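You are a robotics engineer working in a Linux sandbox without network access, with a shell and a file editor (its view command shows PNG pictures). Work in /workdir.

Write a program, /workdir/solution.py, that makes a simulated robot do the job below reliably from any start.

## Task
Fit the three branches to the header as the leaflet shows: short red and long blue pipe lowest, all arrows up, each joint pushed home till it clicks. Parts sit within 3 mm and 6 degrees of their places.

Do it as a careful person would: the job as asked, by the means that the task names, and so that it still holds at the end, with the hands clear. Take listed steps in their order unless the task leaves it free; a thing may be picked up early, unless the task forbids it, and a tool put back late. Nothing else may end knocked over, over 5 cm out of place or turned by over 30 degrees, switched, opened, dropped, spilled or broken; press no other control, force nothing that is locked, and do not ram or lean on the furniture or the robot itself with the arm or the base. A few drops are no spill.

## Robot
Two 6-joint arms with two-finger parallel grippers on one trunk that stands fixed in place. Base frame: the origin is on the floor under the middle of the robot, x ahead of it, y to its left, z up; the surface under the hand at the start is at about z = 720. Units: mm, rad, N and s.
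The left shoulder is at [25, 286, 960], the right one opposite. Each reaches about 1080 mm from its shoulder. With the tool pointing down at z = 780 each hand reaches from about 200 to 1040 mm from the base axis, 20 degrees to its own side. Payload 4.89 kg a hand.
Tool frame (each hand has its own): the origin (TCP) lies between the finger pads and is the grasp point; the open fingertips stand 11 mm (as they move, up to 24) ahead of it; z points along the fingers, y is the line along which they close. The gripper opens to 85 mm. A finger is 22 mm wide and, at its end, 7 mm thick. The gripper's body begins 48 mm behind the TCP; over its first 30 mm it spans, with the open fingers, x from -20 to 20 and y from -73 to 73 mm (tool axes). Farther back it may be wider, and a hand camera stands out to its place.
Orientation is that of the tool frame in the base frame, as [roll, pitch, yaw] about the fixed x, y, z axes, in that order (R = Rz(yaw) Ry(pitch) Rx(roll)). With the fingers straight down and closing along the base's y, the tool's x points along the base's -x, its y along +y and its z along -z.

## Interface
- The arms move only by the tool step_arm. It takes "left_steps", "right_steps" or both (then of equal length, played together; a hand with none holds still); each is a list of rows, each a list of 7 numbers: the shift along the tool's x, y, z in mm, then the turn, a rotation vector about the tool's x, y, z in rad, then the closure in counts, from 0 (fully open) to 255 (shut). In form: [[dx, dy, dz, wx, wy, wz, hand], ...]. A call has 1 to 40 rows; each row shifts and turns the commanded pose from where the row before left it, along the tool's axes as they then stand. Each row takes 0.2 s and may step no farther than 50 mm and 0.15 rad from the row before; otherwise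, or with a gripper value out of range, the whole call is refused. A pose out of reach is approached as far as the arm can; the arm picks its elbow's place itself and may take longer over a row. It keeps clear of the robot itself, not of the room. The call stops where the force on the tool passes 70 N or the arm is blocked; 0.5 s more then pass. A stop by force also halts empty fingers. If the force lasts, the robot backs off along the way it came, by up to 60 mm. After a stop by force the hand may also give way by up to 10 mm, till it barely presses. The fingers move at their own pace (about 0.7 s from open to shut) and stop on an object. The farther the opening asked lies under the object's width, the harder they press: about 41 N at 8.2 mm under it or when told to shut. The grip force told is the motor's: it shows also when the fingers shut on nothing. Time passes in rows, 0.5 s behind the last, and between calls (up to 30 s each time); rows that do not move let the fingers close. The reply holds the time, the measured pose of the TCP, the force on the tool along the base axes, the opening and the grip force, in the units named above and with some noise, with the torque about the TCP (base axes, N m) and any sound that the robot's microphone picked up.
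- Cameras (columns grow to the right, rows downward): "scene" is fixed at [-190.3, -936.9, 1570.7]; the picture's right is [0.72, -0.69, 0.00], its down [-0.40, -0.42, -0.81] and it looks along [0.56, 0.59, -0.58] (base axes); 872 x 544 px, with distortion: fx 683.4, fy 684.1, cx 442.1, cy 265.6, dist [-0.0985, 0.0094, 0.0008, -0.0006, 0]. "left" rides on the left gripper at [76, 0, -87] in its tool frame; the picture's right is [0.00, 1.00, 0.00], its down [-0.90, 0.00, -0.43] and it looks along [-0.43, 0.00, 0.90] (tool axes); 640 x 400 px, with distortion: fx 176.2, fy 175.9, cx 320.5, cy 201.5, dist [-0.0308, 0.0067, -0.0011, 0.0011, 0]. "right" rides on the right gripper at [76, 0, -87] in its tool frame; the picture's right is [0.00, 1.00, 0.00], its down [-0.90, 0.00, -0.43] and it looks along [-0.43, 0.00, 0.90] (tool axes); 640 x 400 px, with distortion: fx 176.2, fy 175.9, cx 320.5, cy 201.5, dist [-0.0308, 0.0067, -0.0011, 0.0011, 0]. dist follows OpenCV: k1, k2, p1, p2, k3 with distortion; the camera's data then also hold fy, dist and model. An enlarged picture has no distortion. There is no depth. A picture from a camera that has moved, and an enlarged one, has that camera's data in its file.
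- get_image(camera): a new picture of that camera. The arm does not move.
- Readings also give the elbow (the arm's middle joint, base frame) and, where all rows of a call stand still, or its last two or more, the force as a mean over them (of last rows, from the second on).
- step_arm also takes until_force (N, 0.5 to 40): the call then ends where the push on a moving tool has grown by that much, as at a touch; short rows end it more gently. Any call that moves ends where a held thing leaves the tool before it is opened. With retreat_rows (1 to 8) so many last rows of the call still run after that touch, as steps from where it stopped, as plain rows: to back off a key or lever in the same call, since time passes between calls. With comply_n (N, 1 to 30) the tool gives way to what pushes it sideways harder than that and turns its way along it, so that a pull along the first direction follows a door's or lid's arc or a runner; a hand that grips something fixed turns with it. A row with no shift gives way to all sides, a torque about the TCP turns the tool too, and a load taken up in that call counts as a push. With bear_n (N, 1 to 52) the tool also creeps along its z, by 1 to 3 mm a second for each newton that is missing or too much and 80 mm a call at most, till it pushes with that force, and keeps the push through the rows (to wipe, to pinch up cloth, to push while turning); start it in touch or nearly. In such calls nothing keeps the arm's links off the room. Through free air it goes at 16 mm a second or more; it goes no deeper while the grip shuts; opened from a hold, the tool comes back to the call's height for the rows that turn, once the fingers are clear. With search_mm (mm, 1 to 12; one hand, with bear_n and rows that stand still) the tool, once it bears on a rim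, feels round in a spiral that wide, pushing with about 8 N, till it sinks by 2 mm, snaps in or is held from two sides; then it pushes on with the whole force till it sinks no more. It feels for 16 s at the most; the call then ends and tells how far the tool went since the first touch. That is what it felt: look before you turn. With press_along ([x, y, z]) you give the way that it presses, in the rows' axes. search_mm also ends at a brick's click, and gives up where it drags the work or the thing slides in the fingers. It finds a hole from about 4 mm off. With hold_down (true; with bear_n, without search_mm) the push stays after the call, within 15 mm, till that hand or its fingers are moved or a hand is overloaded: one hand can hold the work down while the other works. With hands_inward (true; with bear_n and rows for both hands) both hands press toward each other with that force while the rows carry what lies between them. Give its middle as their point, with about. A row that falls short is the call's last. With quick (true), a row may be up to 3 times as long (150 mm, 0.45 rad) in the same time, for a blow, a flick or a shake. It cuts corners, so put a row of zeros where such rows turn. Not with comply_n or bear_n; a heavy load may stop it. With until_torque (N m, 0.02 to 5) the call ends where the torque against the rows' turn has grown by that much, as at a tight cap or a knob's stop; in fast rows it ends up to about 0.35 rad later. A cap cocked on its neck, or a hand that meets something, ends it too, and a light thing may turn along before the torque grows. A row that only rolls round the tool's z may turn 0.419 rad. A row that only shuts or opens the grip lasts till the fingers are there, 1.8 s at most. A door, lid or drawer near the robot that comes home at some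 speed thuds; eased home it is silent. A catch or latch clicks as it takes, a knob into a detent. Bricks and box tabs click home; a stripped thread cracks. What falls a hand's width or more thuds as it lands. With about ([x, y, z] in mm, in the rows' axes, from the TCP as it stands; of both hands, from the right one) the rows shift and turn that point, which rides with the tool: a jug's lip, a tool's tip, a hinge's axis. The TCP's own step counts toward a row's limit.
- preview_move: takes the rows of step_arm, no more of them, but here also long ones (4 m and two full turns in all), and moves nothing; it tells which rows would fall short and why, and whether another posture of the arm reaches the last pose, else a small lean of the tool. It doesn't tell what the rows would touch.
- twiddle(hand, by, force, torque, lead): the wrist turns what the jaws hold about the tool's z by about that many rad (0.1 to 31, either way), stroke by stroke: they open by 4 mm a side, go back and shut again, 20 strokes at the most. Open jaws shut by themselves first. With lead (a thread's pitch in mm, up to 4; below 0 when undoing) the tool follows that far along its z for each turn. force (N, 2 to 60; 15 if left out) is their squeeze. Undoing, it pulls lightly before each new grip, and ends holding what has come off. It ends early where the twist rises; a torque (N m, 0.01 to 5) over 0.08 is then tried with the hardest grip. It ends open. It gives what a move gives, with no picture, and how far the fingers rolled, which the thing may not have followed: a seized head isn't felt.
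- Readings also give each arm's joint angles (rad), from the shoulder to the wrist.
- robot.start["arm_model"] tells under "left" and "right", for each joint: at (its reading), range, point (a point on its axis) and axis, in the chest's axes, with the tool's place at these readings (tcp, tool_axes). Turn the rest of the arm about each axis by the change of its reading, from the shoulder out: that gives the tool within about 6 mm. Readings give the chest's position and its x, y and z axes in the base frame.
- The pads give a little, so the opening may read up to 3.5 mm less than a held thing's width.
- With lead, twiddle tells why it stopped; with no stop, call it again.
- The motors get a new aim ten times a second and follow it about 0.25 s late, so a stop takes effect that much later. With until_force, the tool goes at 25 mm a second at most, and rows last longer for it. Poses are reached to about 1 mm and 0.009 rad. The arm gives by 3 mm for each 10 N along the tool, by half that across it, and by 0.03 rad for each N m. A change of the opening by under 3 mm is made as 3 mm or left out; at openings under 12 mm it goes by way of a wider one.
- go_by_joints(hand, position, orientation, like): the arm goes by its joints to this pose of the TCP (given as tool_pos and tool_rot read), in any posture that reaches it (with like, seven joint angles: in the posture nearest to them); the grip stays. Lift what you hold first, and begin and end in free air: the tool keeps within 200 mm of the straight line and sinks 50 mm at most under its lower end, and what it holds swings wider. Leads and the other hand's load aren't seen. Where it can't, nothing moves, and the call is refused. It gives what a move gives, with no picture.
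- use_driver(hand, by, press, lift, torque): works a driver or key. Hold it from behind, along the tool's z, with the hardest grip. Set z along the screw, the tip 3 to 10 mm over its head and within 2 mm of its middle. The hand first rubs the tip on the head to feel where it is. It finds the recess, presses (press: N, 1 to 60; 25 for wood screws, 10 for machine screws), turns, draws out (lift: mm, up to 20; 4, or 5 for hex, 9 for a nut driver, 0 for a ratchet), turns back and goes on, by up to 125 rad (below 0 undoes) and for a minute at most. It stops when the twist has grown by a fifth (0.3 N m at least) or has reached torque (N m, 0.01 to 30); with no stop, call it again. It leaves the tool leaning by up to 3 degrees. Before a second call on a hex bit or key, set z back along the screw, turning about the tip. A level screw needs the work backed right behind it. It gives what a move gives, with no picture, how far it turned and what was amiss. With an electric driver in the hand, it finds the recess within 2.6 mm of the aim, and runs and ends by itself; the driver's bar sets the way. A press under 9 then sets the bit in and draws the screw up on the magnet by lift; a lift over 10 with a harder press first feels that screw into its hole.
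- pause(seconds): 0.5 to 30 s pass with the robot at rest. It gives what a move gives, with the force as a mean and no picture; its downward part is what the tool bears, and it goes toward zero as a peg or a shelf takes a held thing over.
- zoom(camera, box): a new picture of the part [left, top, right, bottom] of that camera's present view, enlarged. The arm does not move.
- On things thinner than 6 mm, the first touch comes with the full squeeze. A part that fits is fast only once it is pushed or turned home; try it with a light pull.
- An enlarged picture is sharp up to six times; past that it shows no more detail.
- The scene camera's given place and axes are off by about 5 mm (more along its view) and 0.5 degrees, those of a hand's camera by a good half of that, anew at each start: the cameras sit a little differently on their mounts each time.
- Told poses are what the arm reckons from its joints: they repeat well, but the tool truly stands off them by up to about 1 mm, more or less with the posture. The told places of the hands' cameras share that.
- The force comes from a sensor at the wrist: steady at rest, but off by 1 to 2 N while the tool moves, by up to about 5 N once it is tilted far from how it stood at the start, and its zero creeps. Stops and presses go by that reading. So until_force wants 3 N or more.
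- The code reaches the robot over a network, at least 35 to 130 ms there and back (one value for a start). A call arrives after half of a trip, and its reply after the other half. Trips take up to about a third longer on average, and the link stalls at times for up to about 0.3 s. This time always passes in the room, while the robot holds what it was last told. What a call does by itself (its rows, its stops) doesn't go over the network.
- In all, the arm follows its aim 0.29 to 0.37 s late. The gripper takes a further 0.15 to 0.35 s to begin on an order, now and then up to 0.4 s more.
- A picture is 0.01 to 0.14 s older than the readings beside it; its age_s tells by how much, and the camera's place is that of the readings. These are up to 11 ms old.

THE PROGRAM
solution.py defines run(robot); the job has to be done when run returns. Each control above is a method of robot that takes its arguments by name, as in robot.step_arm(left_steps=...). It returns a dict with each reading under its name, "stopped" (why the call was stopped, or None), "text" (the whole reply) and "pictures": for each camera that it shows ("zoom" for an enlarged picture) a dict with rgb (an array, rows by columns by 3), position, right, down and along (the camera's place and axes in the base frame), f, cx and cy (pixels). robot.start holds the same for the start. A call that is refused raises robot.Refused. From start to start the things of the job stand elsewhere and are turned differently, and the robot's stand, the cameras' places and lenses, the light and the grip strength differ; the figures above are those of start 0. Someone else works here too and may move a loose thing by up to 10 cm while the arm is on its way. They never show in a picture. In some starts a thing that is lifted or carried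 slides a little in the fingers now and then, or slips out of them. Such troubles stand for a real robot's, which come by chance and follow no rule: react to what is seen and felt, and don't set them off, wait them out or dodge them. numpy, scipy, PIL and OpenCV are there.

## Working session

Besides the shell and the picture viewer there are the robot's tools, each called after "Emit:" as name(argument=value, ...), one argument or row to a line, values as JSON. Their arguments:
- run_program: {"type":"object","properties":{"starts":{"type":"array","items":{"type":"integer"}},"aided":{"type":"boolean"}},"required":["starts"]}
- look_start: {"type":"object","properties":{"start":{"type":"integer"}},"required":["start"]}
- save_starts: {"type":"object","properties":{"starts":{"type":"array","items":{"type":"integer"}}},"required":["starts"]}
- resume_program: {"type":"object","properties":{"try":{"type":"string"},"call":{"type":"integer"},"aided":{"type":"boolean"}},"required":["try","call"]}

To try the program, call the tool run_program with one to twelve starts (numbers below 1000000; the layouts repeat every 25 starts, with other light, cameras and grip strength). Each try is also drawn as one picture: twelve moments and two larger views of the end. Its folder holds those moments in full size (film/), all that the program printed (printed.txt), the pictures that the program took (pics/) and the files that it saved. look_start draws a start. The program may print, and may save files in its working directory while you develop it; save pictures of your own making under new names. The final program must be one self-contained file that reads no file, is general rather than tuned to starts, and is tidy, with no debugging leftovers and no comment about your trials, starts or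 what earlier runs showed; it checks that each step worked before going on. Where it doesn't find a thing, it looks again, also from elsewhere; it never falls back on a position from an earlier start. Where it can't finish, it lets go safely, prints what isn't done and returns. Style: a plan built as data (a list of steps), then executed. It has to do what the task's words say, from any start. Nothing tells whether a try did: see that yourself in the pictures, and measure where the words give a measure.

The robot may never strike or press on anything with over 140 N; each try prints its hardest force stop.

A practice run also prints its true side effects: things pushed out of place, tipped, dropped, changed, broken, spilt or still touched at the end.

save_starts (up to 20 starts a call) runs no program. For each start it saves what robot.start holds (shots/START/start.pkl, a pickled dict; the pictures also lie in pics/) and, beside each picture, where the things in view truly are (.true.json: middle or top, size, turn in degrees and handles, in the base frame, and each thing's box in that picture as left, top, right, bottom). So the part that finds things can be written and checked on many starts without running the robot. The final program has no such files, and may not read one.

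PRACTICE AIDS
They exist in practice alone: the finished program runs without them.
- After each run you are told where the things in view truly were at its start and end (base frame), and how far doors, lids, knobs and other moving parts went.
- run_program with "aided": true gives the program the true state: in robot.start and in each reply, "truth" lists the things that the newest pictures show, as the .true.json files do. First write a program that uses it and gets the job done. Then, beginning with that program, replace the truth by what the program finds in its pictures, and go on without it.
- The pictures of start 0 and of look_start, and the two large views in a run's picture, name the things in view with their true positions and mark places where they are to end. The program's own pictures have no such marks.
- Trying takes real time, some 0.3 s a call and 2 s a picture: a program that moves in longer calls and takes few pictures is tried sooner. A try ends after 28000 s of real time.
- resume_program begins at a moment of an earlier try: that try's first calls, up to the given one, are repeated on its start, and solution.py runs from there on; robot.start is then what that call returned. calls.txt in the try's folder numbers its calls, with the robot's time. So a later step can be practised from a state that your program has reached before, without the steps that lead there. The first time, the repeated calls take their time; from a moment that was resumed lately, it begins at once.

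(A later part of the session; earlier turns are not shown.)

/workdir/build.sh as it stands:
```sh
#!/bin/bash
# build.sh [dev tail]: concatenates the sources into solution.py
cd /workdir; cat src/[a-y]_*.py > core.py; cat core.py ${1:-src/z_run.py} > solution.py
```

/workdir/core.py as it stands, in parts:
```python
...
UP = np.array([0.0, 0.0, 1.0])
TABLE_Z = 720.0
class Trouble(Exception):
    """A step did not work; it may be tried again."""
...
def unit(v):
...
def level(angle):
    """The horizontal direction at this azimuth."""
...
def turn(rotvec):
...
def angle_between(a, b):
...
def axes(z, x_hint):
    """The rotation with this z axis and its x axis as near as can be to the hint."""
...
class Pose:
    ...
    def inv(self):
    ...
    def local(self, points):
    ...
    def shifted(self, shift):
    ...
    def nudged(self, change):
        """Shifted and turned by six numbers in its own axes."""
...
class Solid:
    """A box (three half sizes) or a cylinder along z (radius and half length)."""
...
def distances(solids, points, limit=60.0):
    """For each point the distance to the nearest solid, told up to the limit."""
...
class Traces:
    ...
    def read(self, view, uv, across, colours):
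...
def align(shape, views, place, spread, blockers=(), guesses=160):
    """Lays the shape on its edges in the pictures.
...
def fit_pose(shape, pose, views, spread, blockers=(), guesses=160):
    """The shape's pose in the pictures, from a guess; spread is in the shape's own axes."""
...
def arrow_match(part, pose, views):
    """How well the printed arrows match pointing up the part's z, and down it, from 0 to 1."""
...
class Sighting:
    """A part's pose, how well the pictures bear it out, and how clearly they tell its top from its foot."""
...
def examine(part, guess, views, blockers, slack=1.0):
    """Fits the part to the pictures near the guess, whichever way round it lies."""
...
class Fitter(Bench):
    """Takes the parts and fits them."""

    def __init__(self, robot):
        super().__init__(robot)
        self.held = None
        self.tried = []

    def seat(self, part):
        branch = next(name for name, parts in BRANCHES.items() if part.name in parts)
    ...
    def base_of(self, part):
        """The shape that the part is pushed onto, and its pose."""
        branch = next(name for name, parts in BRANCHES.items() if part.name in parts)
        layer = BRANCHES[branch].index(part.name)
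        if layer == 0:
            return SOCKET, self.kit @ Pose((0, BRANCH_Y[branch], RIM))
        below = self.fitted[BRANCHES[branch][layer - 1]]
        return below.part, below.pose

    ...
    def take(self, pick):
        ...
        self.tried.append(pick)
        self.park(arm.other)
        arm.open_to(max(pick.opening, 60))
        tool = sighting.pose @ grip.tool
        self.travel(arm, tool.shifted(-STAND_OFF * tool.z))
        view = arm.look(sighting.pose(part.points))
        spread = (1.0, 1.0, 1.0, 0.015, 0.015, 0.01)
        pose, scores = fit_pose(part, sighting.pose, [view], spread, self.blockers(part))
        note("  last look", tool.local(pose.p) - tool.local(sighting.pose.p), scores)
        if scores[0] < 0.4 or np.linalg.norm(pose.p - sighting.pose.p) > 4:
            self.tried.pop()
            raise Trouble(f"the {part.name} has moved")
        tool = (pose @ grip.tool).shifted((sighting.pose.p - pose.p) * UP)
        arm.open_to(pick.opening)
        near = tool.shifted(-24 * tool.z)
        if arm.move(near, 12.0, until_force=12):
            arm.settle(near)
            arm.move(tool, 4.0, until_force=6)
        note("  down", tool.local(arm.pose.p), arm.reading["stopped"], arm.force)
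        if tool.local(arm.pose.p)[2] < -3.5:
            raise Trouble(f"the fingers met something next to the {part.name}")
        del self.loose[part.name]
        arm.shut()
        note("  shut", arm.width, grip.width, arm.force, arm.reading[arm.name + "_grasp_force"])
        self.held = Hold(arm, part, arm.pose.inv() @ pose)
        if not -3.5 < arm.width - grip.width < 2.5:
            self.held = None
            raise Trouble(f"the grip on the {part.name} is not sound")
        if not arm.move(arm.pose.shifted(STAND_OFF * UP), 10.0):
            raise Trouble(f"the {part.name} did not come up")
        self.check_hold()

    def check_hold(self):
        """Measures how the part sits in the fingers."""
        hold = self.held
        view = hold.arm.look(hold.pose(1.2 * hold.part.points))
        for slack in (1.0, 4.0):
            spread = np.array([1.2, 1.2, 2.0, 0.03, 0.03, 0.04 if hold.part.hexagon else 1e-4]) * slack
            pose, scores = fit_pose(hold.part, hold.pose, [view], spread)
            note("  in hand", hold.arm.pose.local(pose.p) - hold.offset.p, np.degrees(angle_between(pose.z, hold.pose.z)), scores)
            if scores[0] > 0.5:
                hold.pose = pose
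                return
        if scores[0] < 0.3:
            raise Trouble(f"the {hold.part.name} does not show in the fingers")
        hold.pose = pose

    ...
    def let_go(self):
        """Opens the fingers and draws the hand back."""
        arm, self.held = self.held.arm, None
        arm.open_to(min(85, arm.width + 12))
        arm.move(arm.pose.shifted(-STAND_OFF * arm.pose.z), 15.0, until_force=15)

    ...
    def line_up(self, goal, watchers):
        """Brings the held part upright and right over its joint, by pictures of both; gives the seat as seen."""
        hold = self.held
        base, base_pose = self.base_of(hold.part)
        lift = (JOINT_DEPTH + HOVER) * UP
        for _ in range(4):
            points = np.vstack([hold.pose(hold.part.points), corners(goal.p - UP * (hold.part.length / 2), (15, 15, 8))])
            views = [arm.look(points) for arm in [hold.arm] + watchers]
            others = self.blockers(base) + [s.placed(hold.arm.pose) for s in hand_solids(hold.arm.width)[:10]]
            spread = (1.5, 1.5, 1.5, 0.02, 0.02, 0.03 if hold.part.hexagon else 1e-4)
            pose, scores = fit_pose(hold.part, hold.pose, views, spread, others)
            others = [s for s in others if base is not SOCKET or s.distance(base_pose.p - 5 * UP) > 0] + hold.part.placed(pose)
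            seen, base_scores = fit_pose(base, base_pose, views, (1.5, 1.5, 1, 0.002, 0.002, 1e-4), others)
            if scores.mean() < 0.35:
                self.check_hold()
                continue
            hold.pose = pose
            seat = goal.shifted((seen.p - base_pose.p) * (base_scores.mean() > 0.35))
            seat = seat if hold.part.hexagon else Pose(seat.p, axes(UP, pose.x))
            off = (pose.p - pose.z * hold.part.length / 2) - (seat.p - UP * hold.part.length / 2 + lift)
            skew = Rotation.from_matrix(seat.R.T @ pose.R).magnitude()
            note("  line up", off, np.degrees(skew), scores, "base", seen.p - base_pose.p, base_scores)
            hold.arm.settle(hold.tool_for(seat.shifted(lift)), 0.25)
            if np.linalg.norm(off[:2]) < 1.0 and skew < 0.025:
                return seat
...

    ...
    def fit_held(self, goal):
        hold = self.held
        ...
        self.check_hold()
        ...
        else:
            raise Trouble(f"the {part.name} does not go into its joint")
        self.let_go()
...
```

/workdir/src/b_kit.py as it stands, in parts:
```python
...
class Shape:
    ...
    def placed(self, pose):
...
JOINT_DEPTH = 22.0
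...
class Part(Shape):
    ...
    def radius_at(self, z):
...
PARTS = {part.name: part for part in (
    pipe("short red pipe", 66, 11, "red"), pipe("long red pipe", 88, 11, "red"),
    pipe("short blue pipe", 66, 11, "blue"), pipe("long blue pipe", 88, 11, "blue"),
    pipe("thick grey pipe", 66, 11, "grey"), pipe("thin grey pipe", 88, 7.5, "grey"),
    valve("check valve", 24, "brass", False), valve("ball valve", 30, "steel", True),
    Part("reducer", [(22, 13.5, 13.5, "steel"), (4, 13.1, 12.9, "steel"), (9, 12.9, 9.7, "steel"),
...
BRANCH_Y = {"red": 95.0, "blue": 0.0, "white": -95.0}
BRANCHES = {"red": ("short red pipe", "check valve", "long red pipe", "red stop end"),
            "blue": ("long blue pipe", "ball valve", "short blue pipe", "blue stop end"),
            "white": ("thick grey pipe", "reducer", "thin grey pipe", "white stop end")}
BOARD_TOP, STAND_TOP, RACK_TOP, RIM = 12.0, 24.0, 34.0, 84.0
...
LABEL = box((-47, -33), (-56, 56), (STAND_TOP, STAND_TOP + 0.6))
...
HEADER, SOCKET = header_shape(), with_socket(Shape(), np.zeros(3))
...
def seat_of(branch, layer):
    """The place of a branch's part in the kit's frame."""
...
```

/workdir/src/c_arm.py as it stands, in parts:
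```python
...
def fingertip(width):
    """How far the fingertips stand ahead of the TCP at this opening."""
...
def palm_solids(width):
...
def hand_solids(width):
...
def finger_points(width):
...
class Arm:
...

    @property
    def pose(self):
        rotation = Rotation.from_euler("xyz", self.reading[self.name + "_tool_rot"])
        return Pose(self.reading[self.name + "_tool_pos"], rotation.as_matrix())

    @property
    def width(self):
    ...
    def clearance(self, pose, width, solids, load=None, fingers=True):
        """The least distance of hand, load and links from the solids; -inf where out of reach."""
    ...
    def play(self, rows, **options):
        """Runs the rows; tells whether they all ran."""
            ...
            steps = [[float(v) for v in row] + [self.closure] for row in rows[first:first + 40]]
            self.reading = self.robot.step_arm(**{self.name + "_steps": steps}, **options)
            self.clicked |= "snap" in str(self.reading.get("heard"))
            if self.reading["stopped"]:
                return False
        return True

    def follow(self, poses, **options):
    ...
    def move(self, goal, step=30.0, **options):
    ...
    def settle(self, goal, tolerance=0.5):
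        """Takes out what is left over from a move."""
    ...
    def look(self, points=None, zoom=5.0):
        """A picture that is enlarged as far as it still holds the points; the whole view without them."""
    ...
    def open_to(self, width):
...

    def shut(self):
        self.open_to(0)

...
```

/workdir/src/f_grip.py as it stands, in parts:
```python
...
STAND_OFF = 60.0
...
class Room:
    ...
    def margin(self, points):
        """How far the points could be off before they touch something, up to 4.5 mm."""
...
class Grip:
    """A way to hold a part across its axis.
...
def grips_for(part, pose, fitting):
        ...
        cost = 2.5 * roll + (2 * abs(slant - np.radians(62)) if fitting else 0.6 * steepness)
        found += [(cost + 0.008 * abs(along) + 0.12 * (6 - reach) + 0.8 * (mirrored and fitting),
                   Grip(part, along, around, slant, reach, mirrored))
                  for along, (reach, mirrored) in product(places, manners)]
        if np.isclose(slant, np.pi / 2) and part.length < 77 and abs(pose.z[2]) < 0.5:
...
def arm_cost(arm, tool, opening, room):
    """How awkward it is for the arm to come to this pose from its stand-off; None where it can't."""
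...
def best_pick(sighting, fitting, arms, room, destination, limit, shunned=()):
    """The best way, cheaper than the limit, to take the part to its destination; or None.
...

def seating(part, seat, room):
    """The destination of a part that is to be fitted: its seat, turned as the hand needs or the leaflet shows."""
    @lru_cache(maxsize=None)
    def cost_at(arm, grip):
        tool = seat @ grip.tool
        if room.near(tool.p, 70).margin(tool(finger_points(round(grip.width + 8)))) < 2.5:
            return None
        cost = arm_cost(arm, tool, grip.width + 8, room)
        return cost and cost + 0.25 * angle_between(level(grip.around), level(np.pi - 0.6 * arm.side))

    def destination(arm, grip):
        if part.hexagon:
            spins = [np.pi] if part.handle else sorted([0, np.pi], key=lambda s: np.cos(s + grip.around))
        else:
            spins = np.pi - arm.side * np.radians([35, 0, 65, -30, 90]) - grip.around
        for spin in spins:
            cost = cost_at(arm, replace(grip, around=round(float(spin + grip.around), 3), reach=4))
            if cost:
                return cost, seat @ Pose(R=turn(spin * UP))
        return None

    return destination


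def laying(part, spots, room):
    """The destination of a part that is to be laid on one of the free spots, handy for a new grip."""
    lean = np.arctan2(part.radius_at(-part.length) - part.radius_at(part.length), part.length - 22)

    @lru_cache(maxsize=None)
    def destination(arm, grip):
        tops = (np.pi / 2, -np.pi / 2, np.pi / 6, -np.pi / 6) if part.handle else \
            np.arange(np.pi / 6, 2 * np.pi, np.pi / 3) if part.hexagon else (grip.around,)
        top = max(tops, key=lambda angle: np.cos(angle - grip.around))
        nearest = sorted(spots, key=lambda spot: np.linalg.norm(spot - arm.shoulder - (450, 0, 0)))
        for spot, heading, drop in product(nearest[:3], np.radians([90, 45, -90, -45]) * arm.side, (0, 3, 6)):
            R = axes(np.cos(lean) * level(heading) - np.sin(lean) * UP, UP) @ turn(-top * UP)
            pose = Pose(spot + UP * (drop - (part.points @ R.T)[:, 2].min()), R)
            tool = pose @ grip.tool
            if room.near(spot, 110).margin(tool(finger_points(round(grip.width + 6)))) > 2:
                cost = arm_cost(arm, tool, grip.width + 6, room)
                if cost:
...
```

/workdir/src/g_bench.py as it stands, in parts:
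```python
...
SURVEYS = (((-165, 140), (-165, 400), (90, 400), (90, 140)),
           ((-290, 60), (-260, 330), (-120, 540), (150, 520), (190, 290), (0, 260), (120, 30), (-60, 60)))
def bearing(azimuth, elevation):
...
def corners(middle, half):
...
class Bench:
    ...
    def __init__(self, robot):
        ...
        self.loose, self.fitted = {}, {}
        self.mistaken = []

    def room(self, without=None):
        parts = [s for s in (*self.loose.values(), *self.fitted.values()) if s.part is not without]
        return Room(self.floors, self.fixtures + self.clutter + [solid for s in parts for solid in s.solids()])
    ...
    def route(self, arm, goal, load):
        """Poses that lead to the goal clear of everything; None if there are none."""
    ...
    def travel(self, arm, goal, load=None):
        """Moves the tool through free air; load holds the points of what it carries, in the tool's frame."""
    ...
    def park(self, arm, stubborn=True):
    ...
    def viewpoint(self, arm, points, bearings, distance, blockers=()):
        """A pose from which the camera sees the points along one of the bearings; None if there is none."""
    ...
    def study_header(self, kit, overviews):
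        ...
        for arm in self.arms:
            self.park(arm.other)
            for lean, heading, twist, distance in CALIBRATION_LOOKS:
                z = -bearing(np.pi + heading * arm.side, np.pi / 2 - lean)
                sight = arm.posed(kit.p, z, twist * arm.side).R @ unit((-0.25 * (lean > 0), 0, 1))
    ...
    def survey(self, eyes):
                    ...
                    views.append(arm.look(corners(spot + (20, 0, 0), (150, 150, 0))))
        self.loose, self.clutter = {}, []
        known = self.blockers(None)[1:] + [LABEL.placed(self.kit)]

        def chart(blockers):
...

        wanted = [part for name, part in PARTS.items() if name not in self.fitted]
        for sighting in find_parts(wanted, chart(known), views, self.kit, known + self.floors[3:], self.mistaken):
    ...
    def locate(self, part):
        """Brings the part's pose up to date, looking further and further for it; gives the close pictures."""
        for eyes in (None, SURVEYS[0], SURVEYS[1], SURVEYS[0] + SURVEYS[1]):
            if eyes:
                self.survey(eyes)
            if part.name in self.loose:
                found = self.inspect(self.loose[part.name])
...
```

View /workdir/v/a.png

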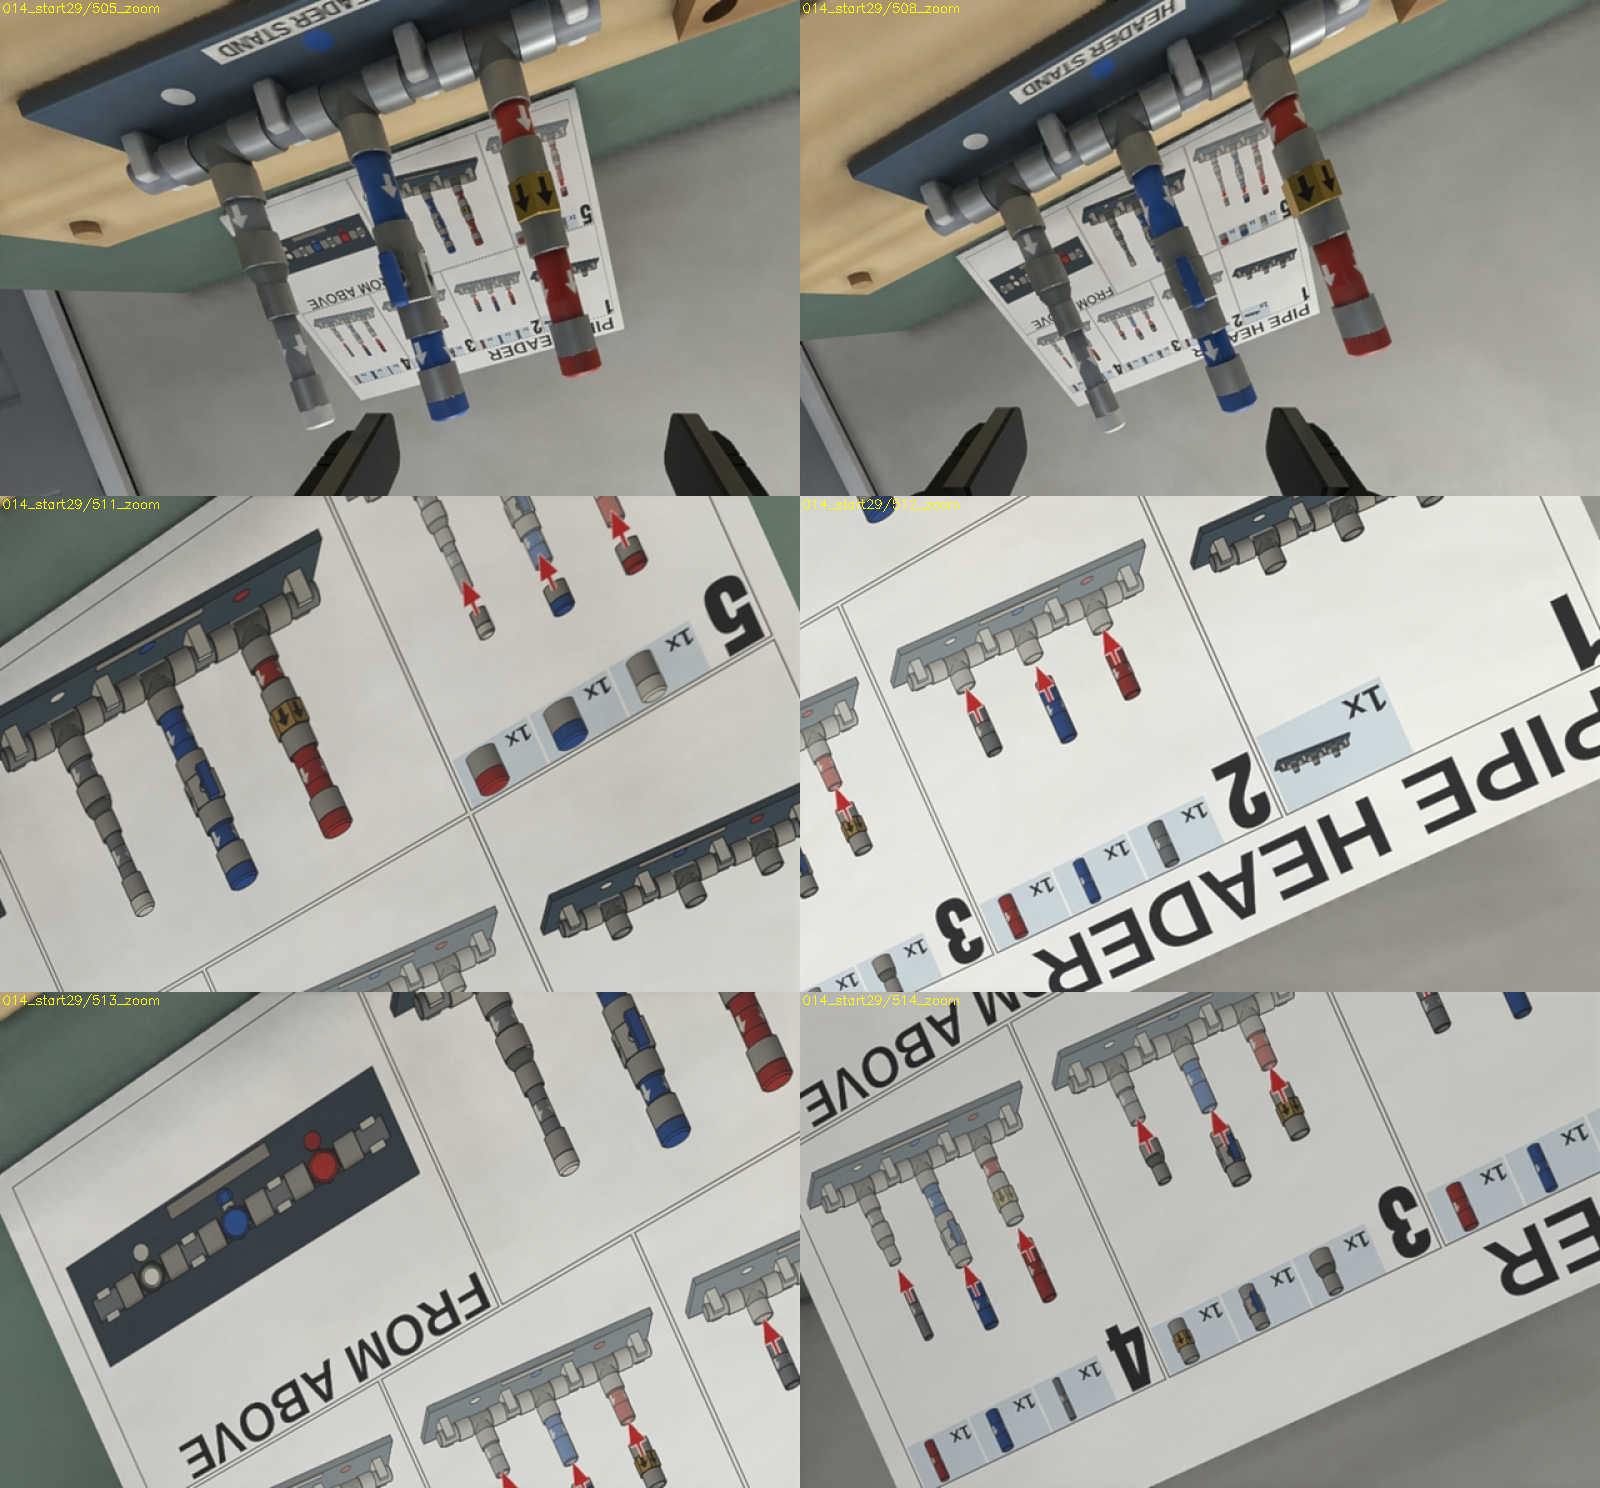

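```bash
cd /workdir; python3 - <<'E'
s=open('src/f_grip.py').read()
a=s.index("def seating(")
s=s[:a]+'''def seating(part, seat, room):
    """The destination of a part that is to be fitted: its seat, turned as the hand needs or the leaflet shows."""
    costs = {}

    def cost_at(arm, tool, opening):
        if room.near(tool.p, 70).margin(tool(finger_points(opening))) < 2.5:
            return None
        cost = arm_cost(arm, tool, opening, room)
        return cost and cost + 0.25 * angle_between(-tool.z * (1, 1, 0), level(np.pi - 0.6 * arm.side))

    def destination(arm, grip):
        if part.hexagon:
            spins = [np.pi] if part.handle else sorted([0, np.pi], key=lambda s: np.cos(s + grip.around))
        else:
            spins = np.pi - arm.side * np.radians([35, 0, 65, -30, 90]) - grip.around
        for spin in spins:
            goal = seat @ Pose(R=turn(spin * UP))
            tool = goal @ grip.tool
            key = arm, *np.round(tool.p / 3), *np.round(tool.R.ravel(), 2)
            if key not in costs:
                costs[key] = cost_at(arm, tool, round(grip.width + 8))
            if costs[key]:
                return costs[key], goal
        return None

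    return destination


def laying(part, spots, room):
    """The destination of a part that is to be laid on one of the free spots, handy for a new grip."""
    lean = np.arctan2(part.radius_at(-part.length) - part.radius_at(part.length), part.length - JOINT_DEPTH)
    faces = np.radians((90, -90, 30, -30) if part.handle else range(30, 360, 60))

    def destination(arm, grip):
        top = max(faces, key=lambda face: np.cos(face - grip.around)) if part.hexagon else grip.around
        nearest = sorted(spots, key=lambda spot: np.linalg.norm(spot - (470, 200 * arm.side, TABLE_Z)))
        for drop in (0, 3, 6, 10):
            for spot, heading in product(nearest[:40:8], np.radians([90, 45, -90, -45]) * arm.side):
                R = axes(np.cos(lean) * level(heading) - np.sin(lean) * UP, UP) @ turn(-top * UP)
                pose = Pose(spot + UP * (drop - (part.points @ R.T)[:, 2].min()), R)
                tool = pose @ grip.tool
                if tool(finger_points(round(grip.width + 6)))[:, 2].min() < spot[2] + 0.6:
                    break
                cost = arm_cost(arm, tool, grip.width + 6, room)
                if cost:
                    return cost + 0.1 * drop, pose
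        return None

    return destination


def drag_for(sighting, arms, room):
    """(arm, tool pose, opening, shift) for pulling a hemmed-in part, under two fingertips, to where it is free."""
    part, pose = sighting.part, sighting.pose
    radius, top = part.radius_at(0), unit(UP - pose.z * pose.z[2])
    opening, around = round(0.7 * radius), np.arctan2(top @ pose.y, top @ pose.x)
    touch = pose.p + top * (0.94 * radius + fingertip(opening))
    room = room.near(pose.p, 240)
    solids = room.things + [Solid(s.pose.shifted(-4 * UP), s.half) for s in room.floors]
    points = pose(part.points)
    least = min(1.0, distances(solids, points).min() - 0.3)
    grips = [Grip(part, share * part.length, around, np.pi / 2, 4, False) for share in (0, 0.35, -0.35)]
    for length, heading in product(range(15, 120, 12), np.radians(np.arange(0, 360, 15))):
        shift = length * level(heading)
        path = np.linspace(0, 1, length // 4 + 1)[:, None] * shift
        if distances(solids, points + path[:, None]).min() < least:
            continue
        if distances(room.floors, pose.p + path - radius * UP).max() > 2.5:
            continue
        if max(room.margin((pose.shifted(shift) @ g.tool)(finger_points(round(g.width + 8)))) for g in grips) < 4:
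            continue
        for arm, way in product(arms, (1, -1)):
            tool = Pose(touch, axes(-top, way * pose.z))
            if all(arm_cost(arm, tool.shifted(step), opening, room) for step in (path[0], path[len(path) // 2], shift)):
                return arm, tool, opening, shift
    return None
'''
s=s.replace("""        found += [(cost + 0.008 * abs(along) + 0.12 * (6 - reach) + 0.8 * (mirrored and fitting),
""","""        found += [(cost + 0.008 * abs(along) + 0.12 * (6 - reach)
                   + fitting * (0.8 * mirrored + 0.08 * max(0, 8 - half - along)),
""")
open('src/f_grip.py','w').write(s)
E
cat > src/h_work.py <<'E'

# ---------------------------------------------------------------- handling the parts

HOVER = 6.5
REGRIP_COST = 2.2


@dataclass
class Hold:
    """A part in a hand; like a grip, it knows the tool's pose in the part's frame."""
    arm: Arm
    part: Part
    tool: Pose

    @property
    def pose(self):
        return self.arm.pose @ self.tool.inv()

    @pose.setter
    def pose(self, pose):
        self.tool = pose.inv() @ self.arm.pose

    @property
    def width(self):
        return self.arm.width

    @property
    def around(self):
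        return float(np.arctan2(-self.tool.z[1], -self.tool.z[0]))


def spread_of(part, shift, tilt):
    """How far a guess at a part's pose may be off, for fit_pose."""
    return np.array([shift, shift, 1.4 * shift, tilt, tilt, 1.5 * tilt if part.hexagon else 1e-4])


class Fitter(Bench):
    """Takes the parts and fits them."""

    def __init__(self, robot):
        super().__init__(robot)
        self.held = None
        self.tried = []
        self.near_joint = False

    def seat(self, part):
        return self.kit @ seat_of(*place_of(part))

    def base_of(self, part):
        """The shape that the part is pushed onto, and its pose."""
        branch, layer = place_of(part)
        if layer == 0:
            return SOCKET, self.kit @ Pose((0, BRANCH_Y[branch], RIM))
        below = self.fitted[BRANCHES[branch][layer - 1]]
        return below.part, below.pose

    def to_seat(self, part):
        return seating(part, self.seat(part), self.room(part))

    def to_free_spot(self, part):
        room, spots = self.room(part), self.clutter[0].spots
        return laying(part, list(spots[distances(room.things, spots + 12 * UP, 100.0) > 72]), room)

    def plan_pick(self, part, fitting, limit, ignoring=None):
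        destination = self.to_seat(part) if fitting else self.to_free_spot(part)
        tried = [pick for pick in self.tried if pick.grip.part is part]
        return best_pick(self.loose[part.name], fitting, self.arms, self.room(part, ignoring), destination, limit, tried)

    # ---- taking and laying down

    def last_look(self, arm, sighting):
        """The loose part's pose as this hand sees it just before it reaches for it."""
        def place(_, change):
            return Pose(sighting.pose.p + (*change[:2], 0), turn(change[2] * UP) @ sighting.pose.R)

        part = sighting.part
        view = arm.look(sighting.pose(1.2 * part.points))
        change, scores = align(part, [view], place, (1.5, 1.5, 0.02), self.blockers(part))
        note("  last look", change, scores)
        if scores[0] < 0.33 or np.linalg.norm(change[:2]) > 4:
            raise Trouble(f"the {part.name} has moved")
        return place(view, change)

    def take(self, pick):
        """Reaches for a loose part, grips it and lifts it."""
        arm, grip, part = pick.arm, pick.grip, pick.grip.part
        note("  pick", part.name, arm.name, type(grip).__name__, pick.cost, "s", grip.along, "th", np.degrees(grip.slant), "reach", grip.reach, grip.mirrored, "open", pick.opening)
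        sighting = self.loose[part.name]
        self.tried.append(pick)
        self.park(arm.other)
        arm.open_to(max(pick.opening, 60))
        tool = sighting.pose @ grip.tool
        self.travel(arm, tool.shifted(-STAND_OFF * tool.z))
        pose = self.last_look(arm, sighting)
        tool = pose @ grip.tool
        arm.open_to(pick.opening)
        near = tool.shifted(-26 * tool.z)
        if arm.move(near, 12.0, until_force=12):
            arm.settle(near, 0.4)
            arm.move(tool, 4.0, until_force=6)
        note("  down", tool.local(arm.pose.p), bool(arm.reading["stopped"]), arm.force)
        if tool.local(arm.pose.p)[2] < -1.5 - grip.reach / 2:
            raise Trouble(f"the fingers met something next to the {part.name}")
        arm.open_to(0)
        note("  shut", arm.width, grip.width, arm.force, arm.reading[arm.name + "_grasp_force"])
        if not -3.5 < arm.width - grip.width < 2.5:
            raise Trouble(f"the grip on the {part.name} is not sound")
        del self.loose[part.name]
        self.held = Hold(arm, part, pose.inv() @ arm.pose)
        if not arm.move(arm.pose.shifted(STAND_OFF * UP), 10.0):
            raise Trouble(f"the {part.name} did not come up")
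        self.check_hold()

    def check_hold(self):
        """Measures how the part sits in the fingers."""
        hold, part = self.held, self.held.part
        if hold.arm.empty:
            raise Trouble(f"the {part.name} slipped out")
        views = [hold.arm.look(hold.pose(part.points * (1.5, 1.5, 1.4)))]
        pose, scores = fit_pose(part, hold.pose, views, spread_of(part, 1.2, 0.03))
        if scores[0] < 0.62:
            slides = product((0, 8, -8, 16, -16), (0, 0.25, -0.25))
            starts = [hold.arm.pose.nudged([0, 0, 0, 0, swing, 0]) @ hold.tool.inv() @ Pose(slide * UP) for slide, swing in slides]
            fits = [fit_pose(part, start, views, spread_of(part, 3, 0.1), guesses=80) for start in starts]
            pose, scores = max([(pose, scores + 0.03)] + fits, key=lambda fit: fit[1][0])
        note("  in hand", hold.arm.pose.R.T @ (pose.p - hold.pose.p), np.degrees(angle_between(pose.z, hold.pose.z)), scores)
        if scores[0] < 0.35:
            raise Trouble(f"the {part.name} does not show in the fingers")
        hold.pose = pose

    def carry(self, destination, height):
        """Brings the held part to this height over its destination; gives the pose that it is to have there."""
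        hold = self.held
        for _ in range(3):
            choice = destination(hold.arm, hold)
            if choice is None:
                break
            above = choice[1].shifted(height * UP)
            self.travel(hold.arm, above @ hold.tool, hold.tool.local(hold.part.points))
            self.check_hold()
            if np.linalg.norm(hold.pose.p - above.p) < 5 and angle_between(hold.pose.z, above.z) < 0.07:
                return choice[1]
        raise Trouble(f"the {hold.part.name} does not sit well in the fingers")

    def let_go(self, arm):
        """Opens the fingers and draws the hand back."""
        self.held = None
        arm.open_to(min(85, max(arm.width, 20) + 9))
        arm.move(arm.pose.shifted(-STAND_OFF * arm.pose.z), 15.0, until_force=15)

    def lay_down(self):
        hold = self.held
        goal = self.carry(self.to_free_spot(hold.part), 35)
        hold.arm.move(goal.shifted(-1.0 * UP) @ hold.tool, 4.0, until_force=4)
        note("  laid", hold.pose.p - goal.p, bool(hold.arm.reading["stopped"]), self.kit.local(goal.p))
        self.loose[hold.part.name] = Sighting(hold.part, goal, 1.0, 1.0)
        self.let_go(hold.arm)

    def drag(self, part):
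        """Pulls a part that the fingers cannot get round to where they can."""
        plan = drag_for(self.loose[part.name], self.arms, self.room(part))
        if plan is None:
            raise Trouble(f"there is no way to get at the {part.name}")
        arm, tool, opening, shift = plan
        note("  drag", part.name, arm.name, shift)
        self.park(arm.other)
        self.travel(arm, tool.shifted(-STAND_OFF * tool.z))
        tool = tool.shifted(self.last_look(arm, self.loose[part.name]).p - self.loose[part.name].pose.p)
        arm.open_to(opening)
        arm.move(tool.shifted(3 * tool.z), 4.0, until_force=4)
        arm.move(arm.pose.shifted(shift), 4.0, bear_n=5)
        note("  dragged", arm.pose.p - tool.p, arm.force, arm.reading["stopped"])
        arm.move(arm.pose.shifted(-STAND_OFF * tool.z), 10.0)
        self.loose[part.name].pose = self.loose[part.name].pose.shifted(shift)

    def make_room(self, part):
        """Moves a neighbour that is in the way of the fingers, or else the part itself."""
        points = self.loose[part.name].pose(part.points)
        for other in list(self.loose.values()):
            if other.part is not part and distances(other.solids(), points).min() < 25:
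                if self.plan_pick(part, False, 3.0, ignoring=other.part):
                    self.locate(other.part)
                    pick = self.plan_pick(other.part, False, 5.0)
                    if pick:
                        self.take(pick)
                        return self.lay_down()
        return self.drag(part)

    # ---- fitting

    def watch(self, points):
        """Brings the free arm to where it sees the points from another side than the holding one; a list of it."""
        holder = self.held.arm
        arm, taken = holder.other, np.arctan2(-holder.pose.z[1], -holder.pose.z[0])
        sides = sorted((1, -1), key=lambda side: -level(taken + side * 1.4) @ (-1, 0.8 * arm.side, 0))
        blockers = self.blockers(None) + [solid.placed(holder.pose) for solid in palm_solids(22)]
        for distance, side in product((250, 320, 400), sides):
            bearings = [bearing(taken + side * apart, height)
                        for height in (0.45, 0.7) for apart in (1.3, 1.0, 1.7, 0.8, 2.1)]
            pose = self.viewpoint(arm, points, bearings, distance, blockers)
            if pose is not None and self.route(arm, pose, None) is not None:
                self.travel(arm, pose)
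                return [arm]
        return []

    def line_up(self, goal, watchers):
        """Brings the held part upright and right over its joint, by pictures of both; gives the seat as seen."""
        hold, part = self.held, self.held.part
        base, base_pose = self.base_of(part)
        lift, foot = (JOINT_DEPTH + HOVER) * UP, -part.length / 2 * UP
        for _ in range(5):
            points = np.vstack([hold.pose(part.points), corners(goal(foot), (15, 15, 8))])
            views = [arm.look(points) for arm in [hold.arm] + watchers]
            others = self.blockers(base) + [s.placed(hold.arm.pose) for s in hand_solids(hold.width)[:10]]
            pose, scores = fit_pose(part, hold.pose, views, spread_of(part, 1.5, 0.02), others)
            if scores.mean() < 0.42:
                note("  line up weak", scores)
                hold.arm.move(hold.arm.pose.shifted(20 * UP), 10.0)
                self.check_hold()
                hold.arm.move(goal.shifted(lift) @ hold.tool, 5.0, until_force=8)
                continue
            hold.pose = pose
            if part.arrow and np.subtract(*arrow_match(part, pose, views)) < -0.15:
                raise Trouble(f"the arrows on the {part.name} point down")
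            others = [s for s in others if s.distance(base_pose.p - 5 * UP) > 0] + part.placed(pose)
            seen, found = fit_pose(base, base_pose, views, (1.5, 1.5, 1, 0.002, 0.002, 1e-4), others)
            seat = Pose(goal.p + (seen.p - base_pose.p) * (found.mean() > 0.35), goal.R if part.hexagon else axes(UP, pose.x))
            off = pose(foot) - seat(foot) - lift
            skew = Rotation.from_matrix(seat.R.T @ pose.R).magnitude()
            note("  line up", off, np.degrees(skew), scores, "base", seen.p - base_pose.p, found)
            hold.arm.settle(seat.shifted(lift) @ hold.tool, 0.25)
            if np.linalg.norm(off[:2]) < 1.0 and skew < 0.025:
                return seat
        raise Trouble(f"the {part.name} does not come into line")

    def push_in(self, seat, feel):
        """Lowers the held part into its joint and pushes till it clicks; tells whether it has entered."""
        hold, arm = self.held, self.held.arm

        def proud():
            return hold.pose.p[2] - seat.p[2]

        def lower(depth, force):
            arm.move(arm.pose.shifted(-depth * UP), 3.0, until_force=force)
            note("  lower", depth, force, hold.pose.p - seat.p, arm.force, bool(arm.reading["stopped"]), arm.clicked)
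            if arm.empty and not arm.clicked:
                raise Trouble(f"the {hold.part.name} slipped out")

        arm.clicked = False
        lower(proud() - 8, 8)
        if proud() > JOINT_DEPTH - 4 and feel:
            arm.play([np.zeros(6)] * 3, bear_n=10, search_mm=4, press_along=(-UP @ arm.pose.R).tolist())
            note("  search", hold.pose.p - seat.p, arm.reading["stopped"], arm.clicked)
        if proud() > JOINT_DEPTH - 4:
            return False
        for force in (26, 34):
            if not arm.clicked:
                lower(max(proud(), 0) + 5.5, force)
        return arm.clicked or proud() < JOINT_DEPTH - 8

    def insert(self):
        """Carries the held part to its joint, pushes it in and lets go; tells whether it clicked."""
        hold, part, arm = self.held, self.held.part, self.held.arm
        goal = self.carry(self.to_seat(part), JOINT_DEPTH + 35)
        self.near_joint = True
        hover = goal.shifted((JOINT_DEPTH + HOVER) * UP)
        watchers = self.watch(corners(hover.p - 12 * UP, (14, 14, part.length / 2 + 12)))
        for feel in (False, True, True):
            arm.move(hover @ hold.tool, 6.0, until_force=15)
            if self.push_in(self.line_up(goal, watchers), feel):
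                self.let_go(arm)
                return goal, arm.clicked, [a.look(goal(1.3 * part.points)) for a in [arm] + watchers]
        raise Trouble(f"the {part.name} does not go into its joint")

    def press_home(self, part, pose):
        """Presses from above on a part that stands in its joint; tells whether it clicked."""
        room, opening = self.room(part), max(0, round(2 * part.radius_at(part.length) - 13))
        top = pose.p + UP * (part.length / 2 + fingertip(opening))
        options = [(arm_cost(arm, tool, opening, room), arm, tool) for arm in self.arms
                   for tool in (Pose(top, axes(-UP, level(k * np.pi / 4))) for k in range(8))]
        options = [option for option in options if option[0]]
        if not options:
            raise Trouble(f"no hand gets over the {part.name}")
        _, arm, tool = min(options, key=lambda option: option[0])
        self.loose[part.name] = Sighting(part, pose, 1.0, 1.0)
        self.park(arm.other)
        arm.open_to(opening)
        self.travel(arm, tool.shifted(30 * UP))
        arm.clicked = False
        arm.move(tool.shifted(-35 * UP), 4.0, until_force=36)
        note("  pressed", arm.pose.p - tool.p, arm.force, bool(arm.reading["stopped"]), arm.clicked)
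        arm.move(tool.shifted(STAND_OFF * UP), 15.0)
        arm.open_to(60)
        return arm.clicked

    def in_joint(self, part, views, guess):
        """The part's pose, if the pictures show it standing in its joint the right way round; else None."""
        fits = [fit_pose(part, guess.shifted(rise * UP), views, spread_of(part, 1.5, 0.02), self.blockers(part))
                for rise in (0, 5, 10, 15)]
        pose, scores = max(fits, key=lambda fit: fit[1].mean())
        skew = Rotation.from_matrix(pose.R @ guess.R.T).magnitude()
        note("  in joint", pose.p - guess.p, np.degrees(skew), scores)
        return pose if scores.mean() > 0.42 and skew < 0.09 and np.linalg.norm((pose.p - guess.p)[:2]) < 3 else None

    def views_of_joint(self, part):
        seat = self.seat(part)
        arm = max(self.arms, key=lambda a: a.side * self.kit.local(seat.p)[1])
        self.park(arm.other)
        arm.open_to(60)
        points = corners(seat.p + 8 * UP, (20, 20, part.length / 2 + 12))
        return [view for side in (0.7, -0.7) for view in self.view(
            arm, points, [bearing(np.pi + k * side, height) for k in (1, 0.6) for height in (0.5, 0.8)], 230)]

    def finish(self, part, goal, clicked, views):
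        """Makes sure that the part which stands in its joint is home."""
        _, base_pose = self.base_of(part)
        for pressed in (False, True, True):
            pose = self.in_joint(part, views, goal)
            if pose is None:
                views = self.views_of_joint(part)
                pose = self.in_joint(part, views, goal) if views else None
            if pose is None and not clicked:
                break
            if pose is None or pose.p[2] - goal.p[2] < (3.0 if clicked else 2.0) and (clicked or pressed):
                self.loose.pop(part.name, None)
                self.fitted[part.name] = Sighting(part, goal, 1.0, 1.0)
                self.near_joint = False
                return
            clicked = self.press_home(part, pose)
            views = self.views_of_joint(part)
        raise Trouble(f"the {part.name} is not home")

    def left_in_joint(self, part):
        """Sees whether the part has dropped into its joint, and finishes it if it stands there as it should."""
        self.near_joint = False
        views, seat = self.views_of_joint(part), self.seat(part)
        if not views:
            return
        found = max((examine(part, seat.shifted(rise * UP), views, self.blockers(part)) for rise in (2, 10, 18)),
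                    key=lambda sighting: sighting.score)
        note("  left in joint?", found.score, found.sureness, found.pose.p - seat.p, found.pose.z)
        if found.score > 0.45:
            self.loose[part.name] = found
            facing = -found.pose.x @ seat.x
            turned = facing < 0.997 if part.handle else part.hexagon and abs(facing) < 0.997
            if found.pose.z[2] > 0.99 and not turned:
                self.finish(part, Pose(seat.p, axes(UP, found.pose.x)), False, views)

    def fit(self, part):
        """Gets the part into its place, by way of a free spot where it cannot be taken well as it lies."""
        if self.near_joint:
            self.left_in_joint(part)
        for _ in range(4):
            if part.name in self.fitted:
                return
            self.locate(part)
            direct = self.plan_pick(part, True, 6.0)
            moving = None
            if direct is None or direct.cost > REGRIP_COST + 0.8:
                moving = self.plan_pick(part, False, direct.cost - REGRIP_COST if direct else 5.5)
            if moving:
                self.take(moving)
                self.lay_down()
            elif direct:
                self.take(direct)
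                self.finish(part, *self.insert())
            else:
                self.make_room(part)
        if part.name not in self.fitted:
            raise Trouble(f"the {part.name} cannot be taken")

    def recover(self):
        """Gets the hands free after a trouble; a part that is still held is laid down."""
        self.stale = True
        hold = self.held
        if hold and not hold.arm.empty:
            if hold.arm.move(hold.arm.pose.shifted(40 * UP), 8.0, until_force=12):
                self.near_joint = False
                try:
                    return self.lay_down()
                except Trouble:
                    hold.arm.move(hold.arm.pose.shifted(-300 * UP), 5.0, until_force=4)
        for arm in self.arms:
            if arm.clearance(arm.pose, arm.width, self.room().solids) < 20 or hold and arm is hold.arm:
                self.let_go(arm)
            arm.open_to(60)
        return None

    def clear_hands(self):
        for arm in sorted(self.arms, key=lambda a: -a.side * a.pose.p[1]):
            self.park(arm)
E
cat > src/i_plan.py <<'E'

# ---------------------------------------------------------------- the plan

@dataclass
class Step:
    title: str
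    action: object
    arguments: tuple = ()
    tries: int = 3


def build_plan(fitter):
    """The leaflet's layers from the bottom up; the middle branch goes first, while there is room beside it."""
    steps = [Step("find the header", fitter.find_header), Step("find the parts", fitter.survey, (SURVEYS[0],))]
    for layer, branch in product(range(4), ("blue", "red", "white")):
        part = PARTS[BRANCHES[branch][layer]]
        steps.append(Step(f"fit the {part.name} to the {branch} branch", fitter.fit, (part,), tries=8))
    return steps + [Step("clear the hands", fitter.clear_hands)]


def carry_out(step, fitter):
    """Tries the step until it has worked; tells whether it did."""
    for _ in range(step.tries):
        note("==", step.title, max(a.reading["time_s"] for a in fitter.arms))
        try:
            step.action(*step.arguments)
            return True
        except Trouble as trouble:
            print(f"{step.title}: {trouble}")
            fitter.recover()
    return False


def run(robot):
    fitter = Fitter(robot)
    plan = build_plan(fitter)
    for index, step in enumerate(plan):
        if not carry_out(step, fitter):
            carry_out(plan[-1], fitter)
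            print("Not done:", "; ".join(left.title for left in plan[index:-1] or plan[-1:]))
            return
    print("All three branches are fitted.")
E
cat > src/z_run.py <<'E'


def note(*items):
    np.set_printoptions(suppress=True, linewidth=200)
    with open("notes.txt", "a") as f:
        print(*[np.round(v, 2) if isinstance(v, (float, np.ndarray, np.floating)) else v for v in items], file=f)


_print = print


def print(*items, file=None):
    _print(*items, file=file)
    if file is None:
        note("!!", *items)
E
python3 - <<'E'
s=open('src/b_kit.py').read()
s+='''

def place_of(part):
    """The part's branch and its layer in it."""
    return next((branch, names.index(part.name)) for branch, names in BRANCHES.items() if part.name in names)
'''
open('src/b_kit.py','w').write(s)
s=open('src/c_arm.py').read()
a=s.index("\n    def shut(self):")
s=s[:a]
s=s.replace('''    @property
    def force(self):''','''    @property
    def empty(self):
        return self.width < 8

    @property
    def force(self):''')
s=s.replace('''            self.reading = self.robot.step_arm(**{self.name + "_steps": steps}, **options)
''','''            try:
                self.reading = self.robot.step_arm(**{self.name + "_steps": steps}, **options)
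            except self.robot.Refused as refusal:
                print(f"The {self.name} arm refused a move: {refusal}")
                return False
''')
open('src/c_arm.py','w').write(s)
s=open('src/g_bench.py').read()
s=s.replace('''    def room(self, without=None):
        parts = [s for s in (*self.loose.values(), *self.fitted.values()) if s.part is not without]''','''    def room(self, *without):
        parts = [s for s in (*self.loose.values(), *self.fitted.values()) if s.part not in without]''')
s=s.replace("""        self.mistaken = []

""","""        self.mistaken = []
        self.stale = False

""",1)
s=s.replace("""        self.loose, self.clutter = {}, []
        known = self.blockers(None)[1:] + [LABEL.placed(self.kit)]
""","""        self.loose = {name: s for name, s in self.loose.items() if s.pose.p[2] > self.kit.p[2] + RIM}
        self.clutter, self.stale = [], False
        known = self.blockers(None)[1:] + [LABEL.placed(self.kit)]
""")
s=s.replace("if name not in self.fitted]","if name not in self.fitted and name not in self.loose]")
s=s.replace("""        for eyes in (None, SURVEYS[0], SURVEYS[1], SURVEYS[0] + SURVEYS[1]):
""","""        for eyes in (None, SURVEYS[0], SURVEYS[1], SURVEYS[0] + SURVEYS[1])[self.stale:]:
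""")
s=s.replace("""                if eyes:
                    self.mistaken.append(self.loose[part.name])
""","""                self.mistaken += [self.loose.pop(part.name)] * bool(eyes)
""")
s=s.replace("""        self.park(arm.other)
        points = pose(corners(""","""        self.park(arm.other)
        arm.open_to(max(60, arm.width))
        points = pose(corners(""")
open('src/g_bench.py','w').write(s)
E
./build.sh; python3 -c "import solution"
```

```text
(no output)
```

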